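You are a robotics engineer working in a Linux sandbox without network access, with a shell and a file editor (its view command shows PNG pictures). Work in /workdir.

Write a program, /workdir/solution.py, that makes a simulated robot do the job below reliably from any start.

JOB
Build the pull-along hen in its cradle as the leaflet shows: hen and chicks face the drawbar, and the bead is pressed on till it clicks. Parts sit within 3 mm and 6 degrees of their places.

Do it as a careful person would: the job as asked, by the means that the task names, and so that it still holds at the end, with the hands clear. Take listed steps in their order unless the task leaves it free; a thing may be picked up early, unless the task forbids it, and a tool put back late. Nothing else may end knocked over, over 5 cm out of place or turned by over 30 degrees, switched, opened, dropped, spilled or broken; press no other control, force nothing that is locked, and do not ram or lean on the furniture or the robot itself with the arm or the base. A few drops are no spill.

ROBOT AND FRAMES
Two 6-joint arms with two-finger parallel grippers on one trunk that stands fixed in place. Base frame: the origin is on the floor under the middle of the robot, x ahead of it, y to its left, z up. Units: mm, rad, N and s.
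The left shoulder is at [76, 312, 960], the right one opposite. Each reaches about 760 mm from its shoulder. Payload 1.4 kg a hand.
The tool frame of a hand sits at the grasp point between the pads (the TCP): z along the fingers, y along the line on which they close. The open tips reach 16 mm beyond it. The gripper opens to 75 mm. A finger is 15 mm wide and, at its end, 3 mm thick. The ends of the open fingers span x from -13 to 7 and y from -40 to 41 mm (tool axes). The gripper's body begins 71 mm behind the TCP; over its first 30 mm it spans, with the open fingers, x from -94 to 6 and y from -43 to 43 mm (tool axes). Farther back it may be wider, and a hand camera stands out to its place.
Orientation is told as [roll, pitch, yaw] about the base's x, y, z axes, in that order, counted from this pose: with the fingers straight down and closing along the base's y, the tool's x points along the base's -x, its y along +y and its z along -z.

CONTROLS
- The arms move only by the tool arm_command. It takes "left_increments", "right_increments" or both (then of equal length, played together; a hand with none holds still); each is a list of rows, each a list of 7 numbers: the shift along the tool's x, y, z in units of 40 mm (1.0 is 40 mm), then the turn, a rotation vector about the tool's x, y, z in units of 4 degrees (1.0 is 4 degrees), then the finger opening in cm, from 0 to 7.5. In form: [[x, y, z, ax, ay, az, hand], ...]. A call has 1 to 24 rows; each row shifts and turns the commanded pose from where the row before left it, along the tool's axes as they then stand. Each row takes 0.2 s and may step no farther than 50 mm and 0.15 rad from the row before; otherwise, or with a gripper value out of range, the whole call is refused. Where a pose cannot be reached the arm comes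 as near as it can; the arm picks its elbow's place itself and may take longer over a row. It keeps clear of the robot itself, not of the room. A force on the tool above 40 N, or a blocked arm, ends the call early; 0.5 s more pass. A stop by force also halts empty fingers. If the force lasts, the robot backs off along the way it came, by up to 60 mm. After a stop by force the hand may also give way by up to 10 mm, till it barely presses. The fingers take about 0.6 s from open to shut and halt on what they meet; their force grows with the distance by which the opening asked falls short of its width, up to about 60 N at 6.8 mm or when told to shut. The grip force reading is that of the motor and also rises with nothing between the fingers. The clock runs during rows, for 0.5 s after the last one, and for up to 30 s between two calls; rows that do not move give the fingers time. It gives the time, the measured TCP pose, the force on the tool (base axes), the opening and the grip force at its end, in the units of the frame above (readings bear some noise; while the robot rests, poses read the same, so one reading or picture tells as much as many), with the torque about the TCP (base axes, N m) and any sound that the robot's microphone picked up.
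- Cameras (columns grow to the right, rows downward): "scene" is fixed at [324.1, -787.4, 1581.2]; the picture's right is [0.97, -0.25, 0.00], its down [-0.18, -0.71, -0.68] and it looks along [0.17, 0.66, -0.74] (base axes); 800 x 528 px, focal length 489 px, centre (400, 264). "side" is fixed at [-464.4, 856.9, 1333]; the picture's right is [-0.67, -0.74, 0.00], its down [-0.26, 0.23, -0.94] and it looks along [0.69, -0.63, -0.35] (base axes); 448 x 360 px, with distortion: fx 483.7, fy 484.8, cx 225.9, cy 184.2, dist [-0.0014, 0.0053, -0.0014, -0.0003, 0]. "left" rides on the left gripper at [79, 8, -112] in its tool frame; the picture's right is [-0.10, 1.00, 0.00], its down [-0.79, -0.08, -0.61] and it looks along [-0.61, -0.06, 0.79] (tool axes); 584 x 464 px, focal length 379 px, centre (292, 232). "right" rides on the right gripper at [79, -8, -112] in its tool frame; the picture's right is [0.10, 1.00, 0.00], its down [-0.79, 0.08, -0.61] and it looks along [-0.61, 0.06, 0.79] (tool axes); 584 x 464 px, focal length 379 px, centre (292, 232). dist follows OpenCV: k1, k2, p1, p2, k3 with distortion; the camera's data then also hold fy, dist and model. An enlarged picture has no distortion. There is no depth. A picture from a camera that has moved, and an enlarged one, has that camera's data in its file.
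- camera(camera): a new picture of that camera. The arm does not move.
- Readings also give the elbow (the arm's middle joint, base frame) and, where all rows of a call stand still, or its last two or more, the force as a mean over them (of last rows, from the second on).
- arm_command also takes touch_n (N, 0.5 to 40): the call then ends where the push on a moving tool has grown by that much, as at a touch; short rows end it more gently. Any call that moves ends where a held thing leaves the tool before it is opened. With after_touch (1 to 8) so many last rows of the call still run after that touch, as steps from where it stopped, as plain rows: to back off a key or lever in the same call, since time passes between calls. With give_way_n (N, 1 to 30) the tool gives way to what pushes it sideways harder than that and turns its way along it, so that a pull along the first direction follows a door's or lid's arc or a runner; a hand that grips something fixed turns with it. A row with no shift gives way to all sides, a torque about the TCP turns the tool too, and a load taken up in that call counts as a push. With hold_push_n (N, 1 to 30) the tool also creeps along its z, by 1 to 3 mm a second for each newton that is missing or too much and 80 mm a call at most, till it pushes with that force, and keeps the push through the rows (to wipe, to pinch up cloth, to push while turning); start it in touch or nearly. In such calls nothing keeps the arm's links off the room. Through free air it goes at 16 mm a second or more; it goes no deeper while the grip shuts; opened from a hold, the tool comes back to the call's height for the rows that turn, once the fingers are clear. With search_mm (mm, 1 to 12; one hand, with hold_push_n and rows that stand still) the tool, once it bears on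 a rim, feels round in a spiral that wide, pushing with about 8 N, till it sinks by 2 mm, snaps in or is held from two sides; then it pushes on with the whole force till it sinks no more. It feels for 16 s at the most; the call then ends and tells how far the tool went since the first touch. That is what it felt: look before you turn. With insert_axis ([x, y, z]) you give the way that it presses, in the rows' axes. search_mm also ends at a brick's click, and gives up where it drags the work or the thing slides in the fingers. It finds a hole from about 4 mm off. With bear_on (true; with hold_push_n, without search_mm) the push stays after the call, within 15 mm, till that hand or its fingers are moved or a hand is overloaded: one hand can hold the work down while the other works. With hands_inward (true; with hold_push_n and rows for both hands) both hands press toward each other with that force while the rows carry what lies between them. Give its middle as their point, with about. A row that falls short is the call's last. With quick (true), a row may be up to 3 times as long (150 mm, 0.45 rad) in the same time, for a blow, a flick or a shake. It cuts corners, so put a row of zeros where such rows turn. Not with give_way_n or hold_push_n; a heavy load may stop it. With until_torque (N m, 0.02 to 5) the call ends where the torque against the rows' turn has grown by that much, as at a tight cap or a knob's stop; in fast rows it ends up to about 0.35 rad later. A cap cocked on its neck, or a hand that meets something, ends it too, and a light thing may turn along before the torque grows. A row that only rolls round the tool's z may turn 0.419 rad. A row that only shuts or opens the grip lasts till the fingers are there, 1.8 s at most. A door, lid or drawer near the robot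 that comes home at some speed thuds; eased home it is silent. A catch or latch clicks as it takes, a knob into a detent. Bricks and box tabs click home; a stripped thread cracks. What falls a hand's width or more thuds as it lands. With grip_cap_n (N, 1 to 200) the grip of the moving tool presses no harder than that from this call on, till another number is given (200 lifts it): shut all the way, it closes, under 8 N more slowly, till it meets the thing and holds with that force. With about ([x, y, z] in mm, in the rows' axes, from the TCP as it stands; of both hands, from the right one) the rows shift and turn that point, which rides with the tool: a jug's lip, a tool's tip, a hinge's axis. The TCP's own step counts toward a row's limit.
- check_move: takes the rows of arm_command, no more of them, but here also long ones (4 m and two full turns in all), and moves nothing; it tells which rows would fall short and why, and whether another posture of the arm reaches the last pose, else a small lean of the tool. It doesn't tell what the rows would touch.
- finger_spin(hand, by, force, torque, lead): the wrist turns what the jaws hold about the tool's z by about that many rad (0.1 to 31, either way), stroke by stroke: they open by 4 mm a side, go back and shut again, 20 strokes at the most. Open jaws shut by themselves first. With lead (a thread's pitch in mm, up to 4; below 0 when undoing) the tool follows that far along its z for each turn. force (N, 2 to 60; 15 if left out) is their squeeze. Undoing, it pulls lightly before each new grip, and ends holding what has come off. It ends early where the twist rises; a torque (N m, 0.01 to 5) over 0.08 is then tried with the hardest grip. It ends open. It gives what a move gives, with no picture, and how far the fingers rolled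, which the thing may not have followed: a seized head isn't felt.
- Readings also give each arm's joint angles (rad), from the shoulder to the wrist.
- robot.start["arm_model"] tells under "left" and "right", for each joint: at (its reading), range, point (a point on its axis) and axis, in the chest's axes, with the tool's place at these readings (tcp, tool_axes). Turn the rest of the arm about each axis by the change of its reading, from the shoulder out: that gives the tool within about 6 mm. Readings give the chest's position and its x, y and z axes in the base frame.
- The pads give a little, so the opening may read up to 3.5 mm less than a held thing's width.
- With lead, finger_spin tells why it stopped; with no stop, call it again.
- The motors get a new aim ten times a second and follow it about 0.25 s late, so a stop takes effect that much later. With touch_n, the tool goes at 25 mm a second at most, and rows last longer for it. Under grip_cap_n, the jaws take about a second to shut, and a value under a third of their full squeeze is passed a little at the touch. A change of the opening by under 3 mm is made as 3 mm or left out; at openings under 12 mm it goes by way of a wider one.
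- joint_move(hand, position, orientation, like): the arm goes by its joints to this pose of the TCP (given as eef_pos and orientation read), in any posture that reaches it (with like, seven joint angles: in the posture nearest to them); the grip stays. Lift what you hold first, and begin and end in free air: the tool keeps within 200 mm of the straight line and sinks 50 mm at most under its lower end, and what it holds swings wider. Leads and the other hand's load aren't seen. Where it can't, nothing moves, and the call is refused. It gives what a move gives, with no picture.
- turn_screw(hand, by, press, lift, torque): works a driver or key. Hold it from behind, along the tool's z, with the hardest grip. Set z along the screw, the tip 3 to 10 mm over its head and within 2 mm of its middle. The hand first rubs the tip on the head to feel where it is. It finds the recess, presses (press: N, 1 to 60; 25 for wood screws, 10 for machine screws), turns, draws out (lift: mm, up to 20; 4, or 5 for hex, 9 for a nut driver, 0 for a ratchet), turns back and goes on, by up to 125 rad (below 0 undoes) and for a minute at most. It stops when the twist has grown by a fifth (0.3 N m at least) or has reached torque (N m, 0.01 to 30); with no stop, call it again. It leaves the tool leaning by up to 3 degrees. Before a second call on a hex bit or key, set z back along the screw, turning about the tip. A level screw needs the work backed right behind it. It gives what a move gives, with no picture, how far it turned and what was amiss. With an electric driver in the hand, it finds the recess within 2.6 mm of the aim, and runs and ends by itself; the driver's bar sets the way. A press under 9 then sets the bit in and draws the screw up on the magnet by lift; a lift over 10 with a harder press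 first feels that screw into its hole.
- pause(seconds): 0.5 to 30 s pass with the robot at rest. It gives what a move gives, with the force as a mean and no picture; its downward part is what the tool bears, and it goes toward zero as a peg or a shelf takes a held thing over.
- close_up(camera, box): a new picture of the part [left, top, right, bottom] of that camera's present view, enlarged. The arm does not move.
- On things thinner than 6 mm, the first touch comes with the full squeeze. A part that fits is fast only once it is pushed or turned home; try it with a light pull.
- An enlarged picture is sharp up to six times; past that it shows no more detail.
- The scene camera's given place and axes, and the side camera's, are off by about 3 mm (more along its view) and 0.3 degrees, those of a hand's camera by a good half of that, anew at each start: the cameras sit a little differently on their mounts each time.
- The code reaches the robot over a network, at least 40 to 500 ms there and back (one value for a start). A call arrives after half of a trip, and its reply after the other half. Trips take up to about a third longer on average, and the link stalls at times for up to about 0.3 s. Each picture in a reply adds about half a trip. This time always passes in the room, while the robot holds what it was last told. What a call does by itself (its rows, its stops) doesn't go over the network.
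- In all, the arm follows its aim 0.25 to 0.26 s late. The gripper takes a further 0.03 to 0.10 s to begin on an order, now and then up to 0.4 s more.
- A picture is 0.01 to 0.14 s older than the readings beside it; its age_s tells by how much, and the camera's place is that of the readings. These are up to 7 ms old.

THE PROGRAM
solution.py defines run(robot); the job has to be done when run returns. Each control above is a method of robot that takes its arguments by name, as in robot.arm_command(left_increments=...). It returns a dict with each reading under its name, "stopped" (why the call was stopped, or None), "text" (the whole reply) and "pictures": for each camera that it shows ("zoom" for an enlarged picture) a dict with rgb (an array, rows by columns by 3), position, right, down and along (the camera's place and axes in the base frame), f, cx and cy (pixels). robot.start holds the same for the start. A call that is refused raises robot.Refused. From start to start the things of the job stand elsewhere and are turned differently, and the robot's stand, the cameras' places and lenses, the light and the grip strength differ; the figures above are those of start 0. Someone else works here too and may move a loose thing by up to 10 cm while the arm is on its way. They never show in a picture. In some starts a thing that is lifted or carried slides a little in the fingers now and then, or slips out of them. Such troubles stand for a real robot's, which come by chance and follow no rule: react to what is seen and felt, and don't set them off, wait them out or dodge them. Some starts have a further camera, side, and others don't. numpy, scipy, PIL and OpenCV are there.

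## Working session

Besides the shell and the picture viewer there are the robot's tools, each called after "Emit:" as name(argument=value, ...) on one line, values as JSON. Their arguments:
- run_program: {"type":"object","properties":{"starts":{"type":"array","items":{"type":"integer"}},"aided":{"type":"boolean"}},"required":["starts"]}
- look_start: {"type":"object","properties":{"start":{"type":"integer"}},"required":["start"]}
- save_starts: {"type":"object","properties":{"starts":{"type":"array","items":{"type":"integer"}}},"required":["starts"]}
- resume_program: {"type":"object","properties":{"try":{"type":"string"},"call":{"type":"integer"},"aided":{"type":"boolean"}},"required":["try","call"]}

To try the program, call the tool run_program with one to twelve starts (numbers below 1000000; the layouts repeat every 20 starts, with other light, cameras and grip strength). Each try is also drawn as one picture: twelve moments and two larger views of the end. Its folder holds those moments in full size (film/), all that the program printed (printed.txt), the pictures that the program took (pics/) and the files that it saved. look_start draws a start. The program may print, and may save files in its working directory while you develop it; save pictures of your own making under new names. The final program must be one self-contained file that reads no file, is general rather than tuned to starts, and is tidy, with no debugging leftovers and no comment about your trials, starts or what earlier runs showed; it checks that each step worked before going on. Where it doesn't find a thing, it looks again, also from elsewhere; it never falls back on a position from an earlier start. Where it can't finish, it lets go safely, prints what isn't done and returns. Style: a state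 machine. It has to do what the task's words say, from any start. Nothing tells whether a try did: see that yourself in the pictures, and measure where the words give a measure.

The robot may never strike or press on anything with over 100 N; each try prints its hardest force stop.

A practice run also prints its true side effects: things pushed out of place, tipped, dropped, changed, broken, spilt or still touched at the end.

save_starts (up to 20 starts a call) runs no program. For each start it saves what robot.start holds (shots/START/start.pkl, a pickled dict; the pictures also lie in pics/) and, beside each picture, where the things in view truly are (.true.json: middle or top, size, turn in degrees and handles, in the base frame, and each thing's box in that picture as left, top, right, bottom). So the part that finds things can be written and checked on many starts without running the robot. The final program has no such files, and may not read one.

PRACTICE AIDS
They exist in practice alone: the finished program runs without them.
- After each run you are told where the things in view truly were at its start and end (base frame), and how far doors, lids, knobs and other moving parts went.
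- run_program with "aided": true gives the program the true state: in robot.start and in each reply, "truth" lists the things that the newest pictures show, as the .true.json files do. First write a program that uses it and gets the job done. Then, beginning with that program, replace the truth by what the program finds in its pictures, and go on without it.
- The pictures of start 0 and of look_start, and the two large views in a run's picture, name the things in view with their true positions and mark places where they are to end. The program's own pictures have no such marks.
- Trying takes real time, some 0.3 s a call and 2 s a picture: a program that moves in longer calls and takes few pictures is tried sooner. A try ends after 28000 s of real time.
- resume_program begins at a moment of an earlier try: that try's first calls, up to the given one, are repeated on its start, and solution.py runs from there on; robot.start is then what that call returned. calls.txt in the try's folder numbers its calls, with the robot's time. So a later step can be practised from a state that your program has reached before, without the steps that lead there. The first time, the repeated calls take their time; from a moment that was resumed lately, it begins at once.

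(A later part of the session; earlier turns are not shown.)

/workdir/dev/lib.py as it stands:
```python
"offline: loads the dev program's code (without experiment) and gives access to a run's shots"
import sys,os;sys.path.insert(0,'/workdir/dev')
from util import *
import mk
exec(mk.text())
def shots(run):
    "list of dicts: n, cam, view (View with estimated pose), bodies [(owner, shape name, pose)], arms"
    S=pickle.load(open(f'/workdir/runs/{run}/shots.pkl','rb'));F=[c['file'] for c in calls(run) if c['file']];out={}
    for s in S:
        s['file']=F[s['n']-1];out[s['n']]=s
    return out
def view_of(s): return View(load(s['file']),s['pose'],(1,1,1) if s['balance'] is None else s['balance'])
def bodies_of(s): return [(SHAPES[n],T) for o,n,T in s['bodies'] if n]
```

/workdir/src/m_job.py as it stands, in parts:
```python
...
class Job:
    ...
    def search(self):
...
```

```bash
cd /workdir; cat src/d_parts.py; cat src/j_route.py
```

```text
# ---------------------------------------------------------------- the things and the robot, as shapes
# Upright parts are outlined in their y (front) and z (up), and drawn out along x.

AXLES, AXLE_HEIGHT, PIN_HOLE = (107.9, -107.9), -10.8, 61.9
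POST, HEN_SLOT, CHICK_SLOTS = 154.9, 65.9, (-50.0, -99.0, -148.0)
PEGS, PEG_HEIGHT, HEN_FLANK = (17.8, -8.2), 46.2, 10.4
COMB_SOCKET, FEATHER_SOCKETS = (39.9, 122.0), {"teal": (-9.1, 78.1), "orange": (-27.1, 78.1), "blue": (-45.1, 78.1)}
BAR_THICKNESS, PIN_LENGTH = 9.9, 35.0

HEN_BREAST = [(27.3, 0), (26.2, 10.3), (40.1, 18.5), (51.9, 33.4), (57.8, 52.5), (57.8, 71.7), (55.8, 88.5),
              (59.8, 98.9), (58.9, 113.3), (52.9, 122)]
HEN_NECK = [(26.8, 122), (21.9, 110.2), (18.8, 95.2), (11.8, 83.2), (1.7, 78.1)]
HEN_RUMP = [(-59.1, 78.1), (-58.3, 52.8), (-52.3, 33.3), (-40.3, 18.1), (-26.3, 10.3), (-28.2, 0)]
WING = [(25.9, -9.1), (27, 4.6), (20.5, 15.5), (6.5, 18.9), (-12.7, 13.3), (-30.4, 13.2), (-21.9, -8.9),
        (-9.9, -17.9), (15.9, -18)]
CHICK = [(9.7, 0), (17.2, 6.2), (18.5, 16.3), (15.7, 24.2), (18, 33.8), (18.6, 37.7), (14.4, 44.4), (6.7, 46.5),
         (-0.3, 43), (-3.3, 35.6), (-2.3, 26.7), (-11.3, 23.8), (-21.3, 27), (-19.2, 16.5), (-17.5, 8.5), (-12.2, 0)]
COMB = [(13.6, 0), (19.2, 9.5), (17.3, 15.4), (12.3, 16.4), (7.2, 12.5), (5.3, 20.4), (0.3, 23.4), (-4.6, 20.4),
        (-6.7, 12.6), (-11.6, 16.5), (-16.6, 15.4), (-18.6, 9.4), (-13.4, 0)]
FEATHERS = {
    "teal": [(7.5, 0), (6.7, 15.2), (8.3, 31.3), (8.1, 41.5), (4.2, 51.6), (-2.9, 60.5), (-6.7, 60), (-11.2, 49.6),
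             (-12.7, 39.4), (-10.7, 28.1), (-8, 17.1), (-7.3, 9.1), (-8, 0)],
    "orange": [(7.8, 0), (5.2, 16.8), (3.4, 32), (-0.6, 43), (-8.3, 51.5), (-19.4, 56.7), (-22.6, 54.4),
               (-22.2, 44.3), (-19.7, 34.3), (-13.8, 23.7), (-9.9, 16.1), (-8, 9.5), (-7.8, 0)],
    "blue": [(7.3, 0), (3.7, 12.6), (-0.2, 23.4), (-3.9, 30.6), (-10.8, 38.1), (-21.1, 41.5), (-32.3, 39.5),
             (-33.7, 36), (-29.5, 28.7), (-24.4, 22.5), (-13.8, 14.6), (-9.5, 8.1), (-8.6, 0)],
}
# From the fingertip back: z, the span along x, and the inner and the outer face.
FINGER = np.array([
    (16, -3.9, 6.7, 0, 2.8), (11, -8.6, 6.7, 0, 3.6), (6, -13.1, 6.7, 0, 4.6), (-5, -23.2, 6.7, 0.5, 6.3),
    (-15, -32.1, 6.7, 1.1, 9.1), (-25, -41, 6.7, 1.8, 13.5), (-35, -51.6, 6.7, 2.4, 17.6),
    (-45, -68, 6.7, 2.9, 21.8), (-50, -86.7, 6.7, 3.3, 23.8), (-58, -94, 6.7, 3.7, 27)])
# Each limb's radius and length.
LIMBS = {"upper arm": (46, 264), "elbow": (46, 60), "forearm": (40, 245), "wrist": (44, 74), "wrist motor": (36, 48)}


def tenon(width, depth):
    half = width / 2
    return [(-half, 0), (-half, 1.8 - depth), (1.5 - half, -depth), (half - 1.5, -depth), (half, 1.8 - depth), (half, 0)]


def socket(y, z, width):
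    half = width / 2
    return [(y + half + 1, z), (y + half, z - 1), (y + half, z - 15), (y - half, z - 15), (y - half, z - 1),
            (y - half - 1, z)]


def add_studs(shape, y, z, radius, root, tip, chamfer, count):
    """A round stud on either side of a shape."""
    profile = [(radius, root), (radius, tip - chamfer), (radius - chamfer, tip)]
    for side in (profile, [(r, -x) for r, x in profile[::-1]]):
        shape.turned("beech", side, count, at=frame([0, y, z]) @ UPRIGHT)


def upright(paint, outline, half, bevel=0.0, shape=None, **how):
    return (shape or Shape()).slab(paint, outline, -half, half, bevel, at=UPRIGHT, **how)


def chassis_shape():
    slots = [oblong(0, HEN_SLOT, 13.3, 42.6)] + [oblong(0, y, 14.6, 18.5) for y in CHICK_SLOTS]
    shape = Shape().slab("green", oblong(0, 0, 58, 349.8), -21.9, 0, 1, [(slot, 0.9) for slot in slots])
    for y in AXLES:
        add_studs(shape, y, AXLE_HEIGHT, 8.1, 29, 73.1, 1.8, 20)
    shape.slab("beech", oblong(0, POST, 10.1, 10.1), 0, 9.7)
    return shape.turned("beech", [(4, 9.7), (4, 19), (3, 20)], 16, at=frame([0, POST, 0]))


def cradle_shape():
    shape = Shape().slab("cradle", oblong(0, 0, 62.6, 389), -57.2, -48.4)
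    for y in (174.3, -174.3):
        shape.slab("cradle", oblong(0, y, 38.6, 25.1), -48.4, -14.4)
    for y in (24, -62):
        shape.slab("cradle", oblong(0, y, 76, 16), -48.4, -10, plain=True)
    return shape


def hen_shape():
    shape, outline = Shape(), HEN_BREAST + HEN_NECK + HEN_RUMP
    for low, high in ((5.3, HEN_FLANK), (-HEN_FLANK, -5.3)):
        shape.slab("birch", outline, low, high, 0.8, at=UPRIGHT)
    sockets = [point for at in FEATHER_SOCKETS.values() for point in socket(*at, 10.7)]
    upright("beech", HEN_BREAST + socket(*COMB_SOCKET, 12.7) + HEN_NECK + sockets + HEN_RUMP, 5.3, shape=shape)
    upright("beech", tenon(41.5, 16), 6.2, shape=shape, plain=True)
    for y in PEGS:
        add_studs(shape, y, PEG_HEIGHT, 3.5, HEN_FLANK, 25, 1.2, 16)
    upright("dark", circle(45.2, 104.9, 2.9, 12), HEN_FLANK + 0.1, shape=shape)
    upright("yellow", [(59, 112.5), (72.7, 105.3), (59.8, 99.7)], 4, shape=shape)
    return upright("red", [(59.6, 98.7), (63.3, 97.5), (66.5, 89.6), (61.9, 84.4), (56.2, 88.1)], 3, shape=shape)


def chick_shape():
    shape = upright("yellow", CHICK + tenon(18, 15.4), 7, 1)
    upright("dark", circle(10.6, 37.2, 1.6, 10), 7.1, shape=shape)
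    return upright("orange", [(18.1, 38.2), (24.9, 34.9), (18, 32.4)], 3, shape=shape)


def wheel_shape():
    half = [(8.6, 10.8), (9.8, 12), (14, 12), (14, 7), (25.9, 7), (27.9, 5)]
    paints = ["beech"] * 3 + ["red"] * 5 + ["beech"] * 4
    return Shape().turned(paints, [(r, -x) for r, x in half] + half[::-1], 32, at=UPRIGHT, tube=True)


def bar_shape():
    half = [(13.9, -15.6), (12, 41.9), (10.3, 48.1), (5.9, 52.5)]
    return Shape().slab("walnut", half + [(0, 54.1)] + [(-x, y) for x, y in half[::-1]], 0, BAR_THICKNESS, 0.6,
                        [(oblong(0, 0, 11, 11), 0.2), (circle(0, 42.2, 4.1, 16), 0.6)])


def finger_shape(side):
    sections = [(wound([(back, side * inner), (front, side * inner), (front, side * outer), (back, side * outer)], 1), z)
                for z, back, front, inner, outer in FINGER[::-1]]
    return Shape().loft("dark", sections[:5], plain=True).loft("dark", sections[4:])


def limb_shape(radius, length):
    profile = [(0.6 * radius, -radius), (radius, -0.4 * radius), (radius, length + 0.4 * radius),
               (0.6 * radius, length + radius)]
    return Shape().turned("dark", profile, 8, plain=True)


SHAPES = {name: shape.done() for name, shape in {
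    "chassis": chassis_shape(), "cradle": cradle_shape(), "hen": hen_shape(), "chick": chick_shape(),
    "wheel": wheel_shape(), "bar": bar_shape(),
    "tray1": Shape().slab("board", oblong(-5.3, -47, 200, 190), 0, 16.8),
    "tray2": Shape().slab("board", oblong(-109.2, -6.5, 270.4, 210), 0, 21.9),
    "pin": Shape().turned("walnut", [(2.2, 0), (2.95, 0.8), (2.95, 21), (6.5, 21), (6.5, 33), (4.5, PIN_LENGTH)]),
    "bead": Shape().turned(["dark"] + ["bead"] * 6, [(4, 10), (4, 0), (8, 0), (10.2, 4), (11.2, 9.6), (10.7, 15.7),
                                                     (7, 20.9)], 24),
    "wing": upright("walnut", WING, 4.9, 1, holes=[(circle(y, 0, 4.2, 16), 1) for y in (12.9, -12.9)]),
    "comb": upright("red", COMB + tenon(11.9, 11.1), 4.9, 0.6),
    **{name: upright(name, outline + tenon(9.8, 14.3), 4.9, 0.6) for name, outline in FEATHERS.items()},
    "one finger": finger_shape(1), "other finger": finger_shape(-1),
    "palm": Shape().slab("dark", oblong(-44, 0, 100, 100), -101, -59, plain=True),
    "motor": Shape().turned("dark", [(38, -205), (38, -100)], 8, at=frame([-44, 0, 0]), plain=True),
    "lens": Shape().slab("dark", oblong(81, 0, 22, 40), -124, -100, plain=True)
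                   .slab("dark", oblong(30, 0, 80, 26), -124, -104, plain=True),
    **{name: limb_shape(*size) for name, size in LIMBS.items()},
}.items()}


def hand_bodies(T, gap):
    """The shapes of a hand, each with its pose."""
    return [(SHAPES["one finger"], T @ frame(gap / 2 * Y)), (SHAPES["other finger"], T @ frame(-gap / 2 * Y)),
            *((SHAPES[name], T) for name in ("palm", "motor", "lens"))]


def arm_bodies(arm):
    return hand_bodies(arm.pose, arm.gap) + [(SHAPES[name], frame(start, tool_axes(end - start, X + 2 * Y + 3 * Z)))
                                             for name, (start, end) in zip(LIMBS, arm.chain.limbs(arm.q))]


# ---------------------------------------------------------------- the kit

PERCHES = {"wheel": 12.0, "pin": 15.0, "wing": 8.0}
SHORTS = {"pin": (0, 4, 6, 8), "wing": (0, 3, 6, 8)}


class Seat:
    """A place for a part on its host. The part leaves it along out, after depth mm.

    Where working at it would roll the chassis, hold tells on which side to press the chassis down.
    """

    def __init__(self, name, kind, host, at, out, depth, hold=0):
        self.name, self.kind, self.host, self.local = name, kind, host, frame(at)
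        self.local_out, self.depth, self.hold = out, depth, hold
        self.shorts = SHORTS.get(kind, (0,))
        self.whole, self.part, self.done = self, None, False

    @cached_property
    def perch(self):
        """The outer end of the seat, where a part can wait for a better grip or the other hand."""
        short = PERCHES[self.kind]
        perch = Seat(self.name, self.kind, self.host, self.local[:3, 3] + short * self.local_out,
                     self.local_out, self.depth - short, self.hold)
        perch.shorts, perch.whole = (0,), self
        return perch

    @property
    def pose(self):
        return self.host.pose @ self.local

    @property
    def middle(self):
        return place(self.pose, SHAPES[self.kind].middle)

    @property
    def out(self):
        return self.host.pose[:3, :3] @ self.local_out

    def receive(self, part, play, short=0.0):
        part.put(self.host, shifted(self.local, short * self.local_out), play)
        part.seat, self.part = self, part

    def way_from(self, poses):
        """The shift that takes a part from some pose in this seat to just outside it."""
        short = (poses[..., :3, 3] - self.pose[:3, 3]) @ self.out
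        return np.multiply.outer(np.maximum(self.depth - short, 0) + HOVER, self.out)

    def variants(self, leaning):
        """Poses in which a part may be let go here, and their costs."""
        leans = [(np.eye(3), 0.0)]
        if leaning:
            leans += [(turn(side * axis, 2.5), 2.5) for axis in np.eye(3) for side in (1, -1)]
        found = [(shifted(self.pose @ frame(R=lean), self.out * short) @ likeness, 2 * np.sqrt(short) + cost)
                 for short in self.shorts for lean, cost in leans for likeness in likenesses(self.kind)]
        return map(np.array, zip(*found))

    def entered(self, pose):
        short, aside, _ = self.misfit(pose)
        return short < self.depth - 2.2 and aside < 2.5

    def misfit(self, pose):
        """How far a part at some pose is short of this seat and beside it (mm), and turned (degrees)."""
        relative = inv(self.pose) @ pose
        step = offset(np.eye(4), relative @ inv(nearest_likeness(self.kind, relative)))
        turned = np.cross(step[3:], self.local_out) if self.kind in ROUND else step[3:]
        return (step[:3] @ self.local_out, np.linalg.norm(np.cross(step[:3], self.local_out)),
                np.linalg.norm(turned) / DEGREE)


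def way_out(seat, pose):
    return 20 * Z if seat is None else seat.way_from(pose)


def leaflet(chassis, hen):
    """The seats in the leaflet's order."""
    corners = [(f"{end} {name}", side, y) for end, y in zip(("rear", "front"), AXLES[::-1])
               for name, side in (("right", 1), ("left", -1))]
    return [
        *(Seat(name + " wheel", "wheel", chassis, (41.3 * side, y, AXLE_HEIGHT), side * X, 43.6)
          for name, side, y in corners),
        *(Seat(name + " linchpin", "pin", chassis, (PIN_HOLE * side, y, -23.7), Z, 21, -side)
          for name, side, y in corners),
        Seat("drawbar", "bar", chassis, (0, POST, 0), Z, 20),
        Seat("bead", "bead", chassis, (0, POST, 10.1), Z, 10),
        Seat("hen", "hen", chassis, (0, HEN_SLOT, 0), Z, 16),
        *(Seat(name + " wing", "wing", hen, (15.6 * side, np.mean(PEGS), PEG_HEIGHT), side * X, 14.3, side)
          for name, side in (("right", 1), ("left", -1))),
        *(Seat(kind + " feather", kind, hen, (0, *FEATHER_SOCKETS[kind]), Z, 14.3) for kind in ("blue", "orange", "teal")),
        Seat("comb", "comb", hen, (0, *COMB_SOCKET), Z, 11),
        *(Seat(name + " chick", "chick", chassis, (0, y, 0), Z, 15.6)
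          for name, y in zip(("first", "second", "third"), CHICK_SLOTS)),
    ]


# For each tray: the kind of each part, its place, and how deep it stands in the tray.
TRAY_LAYOUT = {
    "tray1": [("wheel", (x, y, 32.5), 12.5) for x in (0, 70) for y in (0, -94)]
             + [("pin", (-75, y, 6), 11) for y in (25, -23, -71, -119)],
    "tray2": [("hen", (0.8, -6.3, 21.9), 16), ("teal", (-74.1, 77.5, 21.9), 14),
              ("orange", (-74.1, 9.5, 21.9), 14), ("blue", (-74.2, -57.8, 21.9), 14),
              ("comb", (-149.1, 69.2, 21.9), 11)]
             + [("wing", (-149.3, y, 24.4), 16) for y in (4.8, -71.2)]
             + [("chick", (-219.3, y, 21.9), 15.6) for y in (65, -3, -71.1)],
}
CHASSIS_TOP, IN_SLOT = 796.7, spread(0.5, 1.5)


def unpack(cell):
    """Enters the kit's things in the cell, not yet found, and gives the leaflet's seats."""
    cradle = cell.add("cradle", None, frame(CHASSIS_TOP * Z), STILL)
    cell.chassis = cell.add("chassis", cradle, frame(), spread([0.7, 0.7, 0.05], [0.02, 0.02, 0.15]))
    for name, layout in TRAY_LAYOUT.items():
        tray = cell.add(name, None, frame(TABLE * Z), STILL)
        for kind, at, depth in layout:
            Seat("tray", kind, tray, at, Z, depth).receive(cell.add(kind, tray, frame(), IN_SLOT), IN_SLOT)
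    for kind in ("bar", "bead"):
        cell.add(kind, None, frame(TABLE * Z), STILL)
    for thing in cell.things:
        thing.found = thing.handled = thing.parent is not None
    return leaflet(cell.chassis, next(thing for thing in cell.things if thing.kind == "hen"))


# ---------------------------------------------------------------- choosing routes

RELAY_COST, HANDOVER_COST, UNHELD_COST, FAIR_COST = 6.0, 5.0, 6.0, 13.0


@lru_cache(None)
def hand_as_obstacle(gap):
    return Obstacles(hand_bodies(np.eye(4), gap), in_cell=False)


def room_between_hands(relative, giver_widths, taker_widths):
    """Clearance while one hand comes in and the other leaves; relative is the taker seen from the giver."""
    room = np.zeros(len(relative))
    for width in np.unique(np.round(giver_widths)):
        chosen = np.round(giver_widths) == width
        tools, shut = relative[chosen], taker_widths[chosen] - 1.5
        holding, leaving = hand_as_obstacle(width - 1.5), hand_as_obstacle(width + LEAVING_PLAY)
        room[chosen] = least_room(
            [(holding, tools, shut)]
            + [(holding, tools @ frame(-back * Z), shut + 1.5 + TAKING_PLAY) for back in (0, 12, BACK_OFF)]
            + [(leaving, frame(back * Z) @ tools, shut) for back in (0, 12, BACK_OFF)], 1.5)
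    return room


class Move:
    """The next thing to do with a part, and the cost of the whole route that it begins.

    The arm takes the part with this grip: where it lies, or from the other hand, which first goes to
    the meeting pose. With no grip, the arm holds the part and leaves it at this pose in the seat.
    """

    def __init__(self, cost=np.inf, arm=None, grip=None, width=None, meeting=None, seat=None, pose=None):
        self.cost, self.arm, self.grip, self.width = cost, arm, grip, width
        self.meeting, self.seat, self.pose = meeting, seat, pose


def draw(costs, count):
    """Numbers drawn at random, the cheap ones more often."""
    odds = np.exp((costs.min() - costs) / 2)
    return np.random.default_rng(len(costs)).choice(len(costs), count, p=odds / odds.sum())


def grip_pairs(holds, wanted, kind):
    """Pairs of grips that leave each other room: the hold's number, the other grip, its width, their cost."""
    turns = likenesses(kind)
    picks = np.c_[draw(holds.costs, 15000), draw(wanted.costs, 15000)[::-1], draw(np.zeros(len(turns)), 15000)]
    hold, want, twin = np.unique(picks, axis=0).T
    grips, cost = turns[twin] @ wanted.frames[want], holds.costs[hold] + wanted.costs[want]
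    relative = np.linalg.inv(holds.frames)[hold] @ grips
    palms = hand_balls(relative, 0 * cost)[:, PALM]
    good = np.nonzero(hand_as_obstacle(30).clearance(palms[:, ::2], BULK_ROOM + 6) > BULK_ROOM + 5)[0]
    good = good[np.argsort(cost[good])[:4000]]
    room = room_between_hands(relative[good], holds.widths[hold[good]], wanted.widths[want[good]])
    cost[good] += 8 * np.exp(-room / 2.5)
    good = good[room > 1.5]
    return hold[good], grips[good], wanted.widths[want[good]], cost[good]


def handovers(giver, holds, wanted, kind, obstacles, most):
    """The best moves by which the other hand gets a wanted grip, by the number of the giver's hold."""
    found = {}
    if not (len(holds.costs) and len(wanted.costs)):
        return found
    hold, grips, widths, costs = grip_pairs(holds, wanted, kind)
    if not len(costs):
        return found
    random = np.random.default_rng(0)
    tools = frames(random.uniform([380, -160, 830], [480, 120, 930], (15000, 3)),
                   Rotation.random(15000, random_state=0).as_matrix())
    effort = strain(giver, tools) + (tools[:, 2, 3] - 830) / 90 + np.where(tools[:, 2, 2] < 0.3, 0, np.inf)
    at, pair = draw(2 * effort, 60000), draw(costs, 60000)
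    takers = tools[at] @ (np.linalg.inv(holds.frames)[hold] @ grips)[pair]
    cost = costs[pair] + effort[at] + strain(giver.other, takers) + HANDOVER_COST
    fresh = (k for k in np.argsort(cost)[:np.isfinite(cost).sum()] if hold[pair[k]] not in found)
    for k in itertools.islice(fresh, 5 * most + 300):
        hands = [(giver, tools[at[k]]), (giver.other, takers[k])]
        if between_balls(*(bulk_balls(*hand) for hand in hands)) > BULK_ROOM and all(
                obstacles.clearance(balls, 20) > 15 and room_at_trunk(balls[:len(HAND)]) > 15
                for balls in (arm_balls(arm, T @ frame(-back * Z), 50) for arm, T in hands for back in (0, 70))):
            found[hold[pair[k]]] = Move(cost[k], giver.other, grips[pair[k]], widths[pair[k]], tools[at[k]])
            if len(found) == most:
                break
    return found


class Routes:
    """Works out how a part can get to a seat, with things as they stand."""

    def __init__(self, cell, part, least):
        self.cell, self.part, self.least = cell, part, least
        self.grips = grips_for(part.kind)
        self.obstacles, self.holder, self.stops = cell.obstacles(cell.riding_on(part)), part.holder, {}
        if self.holder:
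            self.hold = Grips([inv(part.local)], [self.holder.gap + 1.5], [0.0])

    def taking(self, arm, seat):
        """With no seat, the part is taken where it is."""
        if (arm, seat) not in self.stops:
            pose, home = (seat.pose, seat) if seat else (self.part.pose, self.part.seat)
            self.stops[arm, seat] = Stop(arm, self.grips, pose @ likenesses(self.part.kind), 0,
                                         way_out(home, pose), TAKING_PLAY, self.obstacles, self.least)
        return self.stops[arm, seat]

    def leaving(self, arm, seat, grips):
        if (arm, seat, grips) not in self.stops:
            poses, costs = seat.variants(leaning=grips is not self.grips)
            self.stops[arm, seat, grips] = Stop(arm, grips, poses, costs, seat.way_from(poses), LEAVING_PLAY,
                                                self.obstacles, self.least)
        return self.stops[arm, seat, grips]

    def unheld(self, arm, seat, side, tool):
        """Whether work at a seat leaves the other hand no room to hold the chassis down, where it should."""
        return bool(seat and seat.hold) and holding_pose(self.cell, arm.other, side * seat.hold, [tool]) is None

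    def carried(self, source, seat, limit):
        """The best way for one arm to take the part and leave it in a seat."""
        best = Move(limit)
        for arm in self.cell.arms.values():
            if self.holder is arm and source is None:
                grips, stops = self.hold, [self.leaving(arm, seat, self.hold)]
            elif (source or not self.holder) and np.isfinite(self.taking(arm, source).cost).any():
                grips, stops = self.grips, [self.taking(arm, source), self.leaving(arm, seat, self.grips)]
            else:
                continue
            cost, grip, chosen = best_grip(grips, stops, best.cost)
            if np.isinf(cost):
                continue
            poses, tool = [stop.poses[k] for stop, k in zip(stops, chosen)], grips.frames[grip]
            cost += UNHELD_COST * self.unheld(arm, seat, 1, poses[-1] @ tool)
            if cost < best.cost and len(stops) == 1:
                best = Move(cost, arm, seat=seat, pose=inv(seat.pose) @ poses[0])
            elif cost < best.cost and not self.unheld(arm, source or self.part.seat, -1, poses[0] @ tool):
                best = Move(cost, arm, likenesses(self.part.kind)[chosen[0]] @ tool, grips.widths[grip])
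        return best if best.arm else Move()

    def relayed(self, relay, seat, limit):
        """The same by way of another seat."""
        onward = self.carried(relay, seat, limit - RELAY_COST)
        if not onward.arm:
            return Move()
        move = self.carried(None, relay, limit - RELAY_COST - onward.cost)
        move.cost += onward.cost + RELAY_COST
        return move

    def passed(self, giver, seat, count):
        """The same from hand to hand, so many times."""
        kind = self.part.kind
        holds = self.hold if self.holder else self.taking(giver, None).workable()
        if not len(holds.costs):
            return Move()
        taker = giver.other if count % 2 else giver
        wanted = self.leaving(taker, seat, self.grips).workable()
        for _ in range(count - 1):
            taker = taker.other
            back = handovers(taker, self.grips, wanted, kind, self.obstacles, 120)
            wanted = Grips(self.grips.frames[[*back]], self.grips.widths[[*back]], [*map(cost_of, back.values())])
        for hold, move in handovers(giver, holds, wanted, kind, self.obstacles, 1).items():
            if self.holder:
                return move
            return Move(move.cost, giver, likenesses(kind)[holds.origins[hold]] @ holds.frames[hold], holds.widths[hold])
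        return Move()

    def first_move(self, seat, relays, limit=np.inf):
        """Longer routes are only looked into while no short one comes at a fair cost."""
        givers = [self.holder] if self.holder else self.cell.arms.values()
        best = self.carried(None, seat, limit)
        for relay in relays:
            if best.cost > FAIR_COST:
                best = min(best, self.relayed(relay, seat, min(best.cost, limit)), key=cost_of)
        for count in (1, 2, 3):
            if min(best.cost, limit) > FAIR_COST + count * HANDOVER_COST:
                best = min([best] + [self.passed(giver, seat, count) for giver in givers], key=cost_of)
        return best


def cost_of(move):
    return move.cost


def flank(hen, wings, side):
    """How far one side of the hen stands out with its wing home, and how far it does now."""
    for seat in wings:
        if seat.hold == side:
            home = abs(seat.local[0, 3]) + seat.part.shape.points[:, 0].max()
            return home, home + seat.misfit(seat.part.pose)[0]
    return HEN_FLANK, HEN_FLANK


def squeezing_grips(middle, width):
    """Grips across the hen, in its frame, that bear on the wings and pass clear of the pegs and the head."""
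    pegs = np.array([(0, y, PEG_HEIGHT) for y in PEGS])
    tools = np.array([frame(pegs.mean(0) + (middle, y, z), tool_axes(slanted(angle), side * X)) @ frame([0, 0, 6 - TIP])
                      for y in range(-20, 21, 4) for z in range(0, 13, 3) for angle in range(180, 361, 6)
                      for side in (1, -1)])
    x, _, z = np.moveaxis([place(inv(tool), pegs) for tool in tools], -1, 0)
    back, front, _, _ = finger_at(z)
    room = np.max([z - TIP, x - front, 0.74 * (back - x)], 0).min(1)
    pads = (tools @ [0, 0, TIP - 6, 1])[:, 1:3] - pegs.mean(0)[1:]
    cost = np.linalg.norm(pads, axis=1) / 5 + 8 * np.exp(-(room - 3.5) / 1.5)
    palms = hand_balls(tools, np.zeros(len(tools)))[:, PALM]
    good = (room > 5.5) & (Obstacles([(SHAPES["hen"], np.eye(4))], in_cell=False).clearance(palms, 12) > 9)
    return Grips(tools[good], np.full(good.sum(), width), cost[good])


def laying_pose(cell, part):
    """A tool pose that lays the held part on a free place of the table, as flat as may be."""
    arm, random, count = part.holder, np.random.default_rng(0), 6000
    tools = frames(random.uniform([390, -260, 0], [450, 120, 0], (count, 3)),
                   Rotation.random(count, random_state=0).as_matrix())
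    hand = hand_balls(tools, np.full(count, arm.gap + PAD_GIVE + TAKING_PLAY))
    heights = (tools @ part.local)[:, 2] @ np.c_[part.shape.sparse, np.ones(len(part.shape.sparse))].T
    tools[:, 2, 3] = TABLE + 1 - np.minimum(heights.min(1), (hand[..., 2] - hand[..., 3]).min(1) - 2)
    cost = strain(arm, tools, 25 * Z) + tools[:, 2, 3] + heights.max(1) / 2 + heights.mean(1) / 2
    obstacles = cell.obstacles([part])
    for k in np.argsort(cost)[:min(200, np.isfinite(cost).sum())]:
        around = np.r_[place(tools[k] @ part.local, part.shape.middle)[:2], TABLE + 10]
        if (obstacles.coarse.query(around)[0] > part.shape.radius + 25
                and obstacles.clearance(hand_balls(shifted(tools[k], 6 * Z), arm.gap + 2 * TAKING_PLAY)) > 5):
            return tools[k]
    raise Setback(f"there is no room to lay the {part.kind} down")
```

```bash
cd /workdir; cat dev/devhooks.py | head -150; cat dev/plantest.py; cat dev/b dev/res
```

```text
import sys,pickle,time,os
np.set_printoptions(precision=2,suppress=True,linewidth=220)
def overlay(view,bodies,s=1,which=None,gamma=.75):
    D=Drawing(view,bodies);im=cv2.resize((255*(np.clip(view.rgb,0,255)/255)**gamma).astype(np.uint8),None,fx=s,fy=s,interpolation=cv2.INTER_CUBIC)
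    for i in(which if which is not None else range(len(bodies))):
        e=D.edges(i,4,3000)
        for p,o in zip(e['pixel'],e['outline']): cv2.circle(im,tuple(np.round(((p+.5)*s-.5)*16).astype(int)),9,(255,0,255) if o else (0,255,255),-1,cv2.LINE_AA,4)
    return im
def six(v): return np.r_[v[:3],np.degrees(v[3:])]
DEV=dict(n=0,shots=[],save=True,tag='')
def nameof(n): return getattr(n,'kind',None) or getattr(n,'side',None) or getattr(n,'name','?')
_snap=Cell.snap
def _flush(cell):
    for (cam,view),n,tag,st in DEV.pop('last',[]):
        view.pose=cam.pose if st==[a.read.tobytes() for a in cell.arms.values()] else view.pose
        owners,bodies=cell.bodies(cam)
        DEV['shots'].append(dict(n=n,cam=cam.name,pose=view.pose,balance=cam.balance,tag=tag,bodies=[(nameof(o),next((k for k,v in SHAPES.items() if v is s),None),T) for o,(s,T) in zip(owners,bodies)],
            arms={h:dict(pose=a.pose,read=a.read,gap=a.gap) for h,a in cell.arms.items()}))
def snap(self,name,*zoom):
    shot=_snap(self,name,*zoom);DEV['n']+=1;DEV['cell']=self;shot[1].n=DEV['n']
    DEV.setdefault('last',[]).append((shot,DEV['n'],DEV['tag'],[a.read.tobytes() for a in self.arms.values()]));return shot
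Cell.snap=snap
_send=Arm._send
def send(self,rows,**kw):
    if 'cell' in DEV: _flush(DEV['cell'])
    _send(self,rows,**kw)
    tx=self.robot.log[-1][2]['text']
    for l in tx.split('\n'):
        if any(w in l.lower() for w in('sound','click','thud','heard','short','reach')): print('    SAID',l[:200])
Arm._send=send
_fit=Cell.fit
def fit(self,shot,node,*a,**k):
    t=time.process_time();f=_fit(self,shot,node,*a,**k)
    if f.expected>=15: print(f"    #{getattr(shot[1],'n',0)} {shot[0].name} {nameof(node)} exp {f.expected} cnt {f.count} sup {f.support:.2f} sure {f.sureness:.2f} det {f.detail:.2f} d",six(offset(f.start,f.pose)),'sd',six(np.sqrt(np.diag(np.linalg.inv(f.information+f.prior))))[:3],'wide' if a else '')
    return f
Cell.fit=fit
def devrun(body):
    def run(robot):
        out=sys.stdout;sys.stdout=open('log.txt','w',buffering=1);robot=Recorder(robot)
        try: body(robot)
        except BaseException:
            import traceback;traceback.print_exc(file=sys.stdout);print(traceback.format_exc()[-600:],file=out)
        finally:
            if 'cell' in DEV: _flush(DEV['cell'])
            robot.save();pickle.dump(DEV['shots'],open('shots.pkl','wb'));sys.stdout=out
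    return run
def truth_frames(robot):
    d={}
    tr=robot.start['truth'];tr=tr['things'] if isinstance(tr,dict) else tr
    for x in tr: d.setdefault(x['name'],[]).append(x)
    return d
def populate(cell,G):
    flat=on_table
    cell.chassis=cell.add('chassis',cell.add('cradle',None,frame([550.2,-100.1,796.7]),flat(.5,.2)),np.eye(4),spread([.7,.7,.05],[.02,.02,.15]))
    cell.trays={n:cell.add(n,None,np.array(g),flat(.7,.4)) for n,g in zip(TRAY_LAYOUT,G)};cell.parts={}
    for n,tray in cell.trays.items():
        for kind,at,depth in TRAY_LAYOUT[n]:
            s=Seat('tray',kind,tray,at,Z,depth);s.part=cell.add(kind,tray,s.local,spread(.5,1.5));s.part.seat=s;cell.parts.setdefault(kind,[]).append(s.part)
    cell.parts['bar']=[cell.add('bar',None,np.array(G[2]),flat(1,1))]
    cell.parts['bead']=[cell.add('bead',None,frame([*G[3],740]),flat(6,.01))]
def ori(pitch=0,yaw=0,lean=0):
    return turn(Z,yaw)@turn(Y,-pitch)@turn(X,lean)@HAND_DOWN
def jgo(a,goal,**kw):
    q1,room=a.solve(goal)
    if room<0: print('   OUT OF REACH',room)
    n=int(np.ceil(max(np.abs(q1-a.q).max()/.1,1)))
    a.drive([a.chain.tool(a.q+(q1-a.q)*k/n) for k in range(1,n+1)],pace=40)
class _CP(pickle.Pickler):
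    def persistent_id(self,o):
        if isinstance(o,Recorder): return 'robot'
        if isinstance(o,Shape): return 'shape:'+next(k for k,v in SHAPES.items() if v is o)
        if isinstance(o,type) and globals().get(o.__name__) is o: return 'class:'+o.__name__
        if isinstance(o,View): return 'view:'+repr((o.f,o.centre.tolist(),o.width,o.height))
def checkpoint(job,name):
    robot=job.cell.robot;n=DEV.get('base',0)+len(robot.log)-1
    os.makedirs('ck',exist_ok=True);_CP(open(f'ck/{n}.pkl','wb')).dump(job);print('CHECKPOINT',n,name)
def restore(robot,run,n):
    class U(pickle.Unpickler):
        def persistent_load(self,p):
            if p=='robot': return robot
            k,v=p.split(':',1)
            if k=='view':
                f,c,w,h=eval(v);return View(dict(rgb=np.zeros((h,w,3)),f=f,cx=c[0]+.5,cy=c[1]+.5),np.eye(4))
            return SHAPES[v] if k=='shape' else globals()[v]
    job=U(open(f'/workdir/runs/{run}/ck/{n}.pkl','rb')).load();DEV['base']=n
    for a in job.cell.arms.values():
        if 'left_eef_pos' in robot.start: a.note(robot.start)
    hen=next(t for t in job.cell.things if t.kind=='hen')
    for old,new in zip(job.seats,leaflet(job.cell.chassis,hen)):
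        if not old.part: old.local,old.depth,old.shorts=new.local,new.depth,new.shorts;old.__dict__.pop('perch',None) if not ('perch' in old.__dict__ and old.perch.part) else 0
    return job
"python3 plantest.py FIRST_SEAT LAST_SEAT starts... : routes only; starts>=20 get arm errors"
from lib import *
class Fake:
    def __init__(s,st): s.start=pickle.load(open(f'/workdir/shots/{st}/start.pkl','rb'))
V='-v' in sys.argv
for st in [int(a) for a in sys.argv[3:] if a[0]!='-']:
    job=Job(Fake(st));cell=job.cell;G=TRAYS[tuple(truth(st)['walnut drawbar'][0]['centre'][:2])];T0=time.time();line=[];rng=np.random.default_rng(st)
    T=dict(cradle=frame([550.2,-100.1,796.7]),tray1=np.array(G[0]),tray2=np.array(G[1]),bar=np.array(G[2]),bead=frame([*G[3],740]))
    for t in cell.things:
        if t.parent is None: t.put(None,T[t.kind],STILL);t.found=True
    if st>=20:
        for a in cell.arms.values(): cell.belief.x[a.index]=rng.normal(0,.8,len(a.index))*np.sqrt(np.diag(cell.belief.P)[a.index])
    on=False
    for seat in job.seats:
        on|=seat.name==sys.argv[1];job.seat=seat;parts=[p for p in cell.things if p.kind==seat.kind and p.seat not in job.seats];word='';c0=None;part=parts[0]
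        for step in range(8*on):
            t=time.time();p,m=job.best_move(parts);
            if p is None: word+='!!';break
            c0=c0 or m.cost;part=p;parts=[p];a=m.arm
            if m.grip is not None:
                Tt=p.pose@m.grip if m.meeting is None else m.meeting@p.local@m.grip;what='take' if m.meeting is None else 'pass'
                word+=a.side[0].upper();a.gap=m.width-1.5;p.unseat();p.put(a,inv(m.grip),STILL)
            else:
                Tt=m.seat.pose@m.pose@inv(p.local);sh=np.linalg.norm(m.pose[:3,3]);what=f'put short {sh:.0f} room {a.reach(Tt)[1]:.0f} {a.reach(shifted(Tt,m.seat.way_from(m.seat.pose@m.pose)))[1]:.0f}'
                word+='p' if m.seat is not seat else '.' if sh<2 else f'({sh:.0f})';m.seat.receive(p,STILL)
            if V: print(f'{seat.name:16s} {a.side:5s} {what} cost {m.cost:4.1f} w {a.gap+1.5:4.1f} at',Tt[:3,3].round(),'dir',Tt[:3,2].round(2),f'{time.time()-t:.1f}s')
            if seat.part: break
        if not seat.part: part.unseat();seat.receive(part,STILL)
        if on: line.append(f'{word}{c0 or 0:.0f}')
        if seat.name==sys.argv[2]: break
    print(st,' '.join(line),f'{time.time()-T0:.0f}s',flush=True)
#!/bin/sh
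cd /workdir && python3 dev/mk.py dev/base.py dev/$1.py
#!/bin/sh
# dev/res RUN CALL [extra python] : builds a solution.py that resumes from a checkpoint
cd /workdir; cat > dev/_res.py <<EOF
DEV['stop']=1
def body(robot):
    job=restore(robot,'$1',$2);job.setbacks.clear()
    $3
    job.run(State.CHOOSE)
run=devrun(body)
EOF
dev/b _res
```

```bash
cd /workdir; cat > dev/gaps.py <<'E'
import sys,re,glob,collections
rows=collections.defaultdict(list)
for run in sys.argv[1:]:
    name=None
    for l in open(run+'/log.txt'):
        m=re.search(r'-> (.*?) (left|right) cost',l)
        if m: name=m.group(1).split()[-1] if 'feather' not in m.group(1) else m.group(1).split()[0]
        m=re.search(r'in hand \[(.*?)\] gap ([\d.]+) width ([\d.]+)',l)
        if m: rows[name].append((round(float(m.group(3)),0),round(float(m.group(2))+1.7-float(m.group(3)),1)))
for k,v in rows.items():
    by=collections.defaultdict(list)
    for w,d in v: by[w].append(d)
    for w in sorted(by): print(k,w,len(by[w]),sorted(by[w]) if len(by[w])<9 else (min(by[w]),sorted(by[w])[len(by[w])//2],max(by[w])))
E
python3 dev/gaps.py runs/034* runs/035* runs/036* runs/040*
```

```text
wheel 56.0 67 (-1.3, -0.6, 1.0)
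linchpin 13.0 46 (0.1, 0.2, 0.6)
drawbar 25.0 10 (0.2, 0.4, 0.5)
bead 22.0 17 (-0.2, 0.5, 0.9)
hen 33.0 8 [0.6, 0.6, 0.6, 0.6, 0.8, 0.9, 0.9, 0.9]
hen 53.0 1 [-0.9]
wing 10.0 30 (1.0, 1.4, 1.6)
wing 38.0 23 (-0.9, 0.6, 1.0)
wing 39.0 6 [-1.2, -1.1, -0.9, -0.8, -0.8, -0.6]
wing 59.0 2 [0.8, 0.8]
blue 21.0 4 [0.6, 0.6, 0.7, 0.8]
blue 22.0 1 [-0.2]
blue 30.0 1 [-5.3]
orange 10.0 6 [0.8, 0.9, 1.0, 1.2, 1.2, 1.2]
orange 21.0 4 [0.3, 0.5, 0.7, 0.8]
orange 22.0 1 [-0.6]
teal 10.0 16 (0.9, 1.2, 1.5)
teal 21.0 3 [0.3, 0.4, 0.7]
comb 10.0 2 [1.2, 1.2]
comb 38.0 3 [0.4, 0.5, 0.7]
chick 14.0 15 (0.7, 0.8, 1.0)
```

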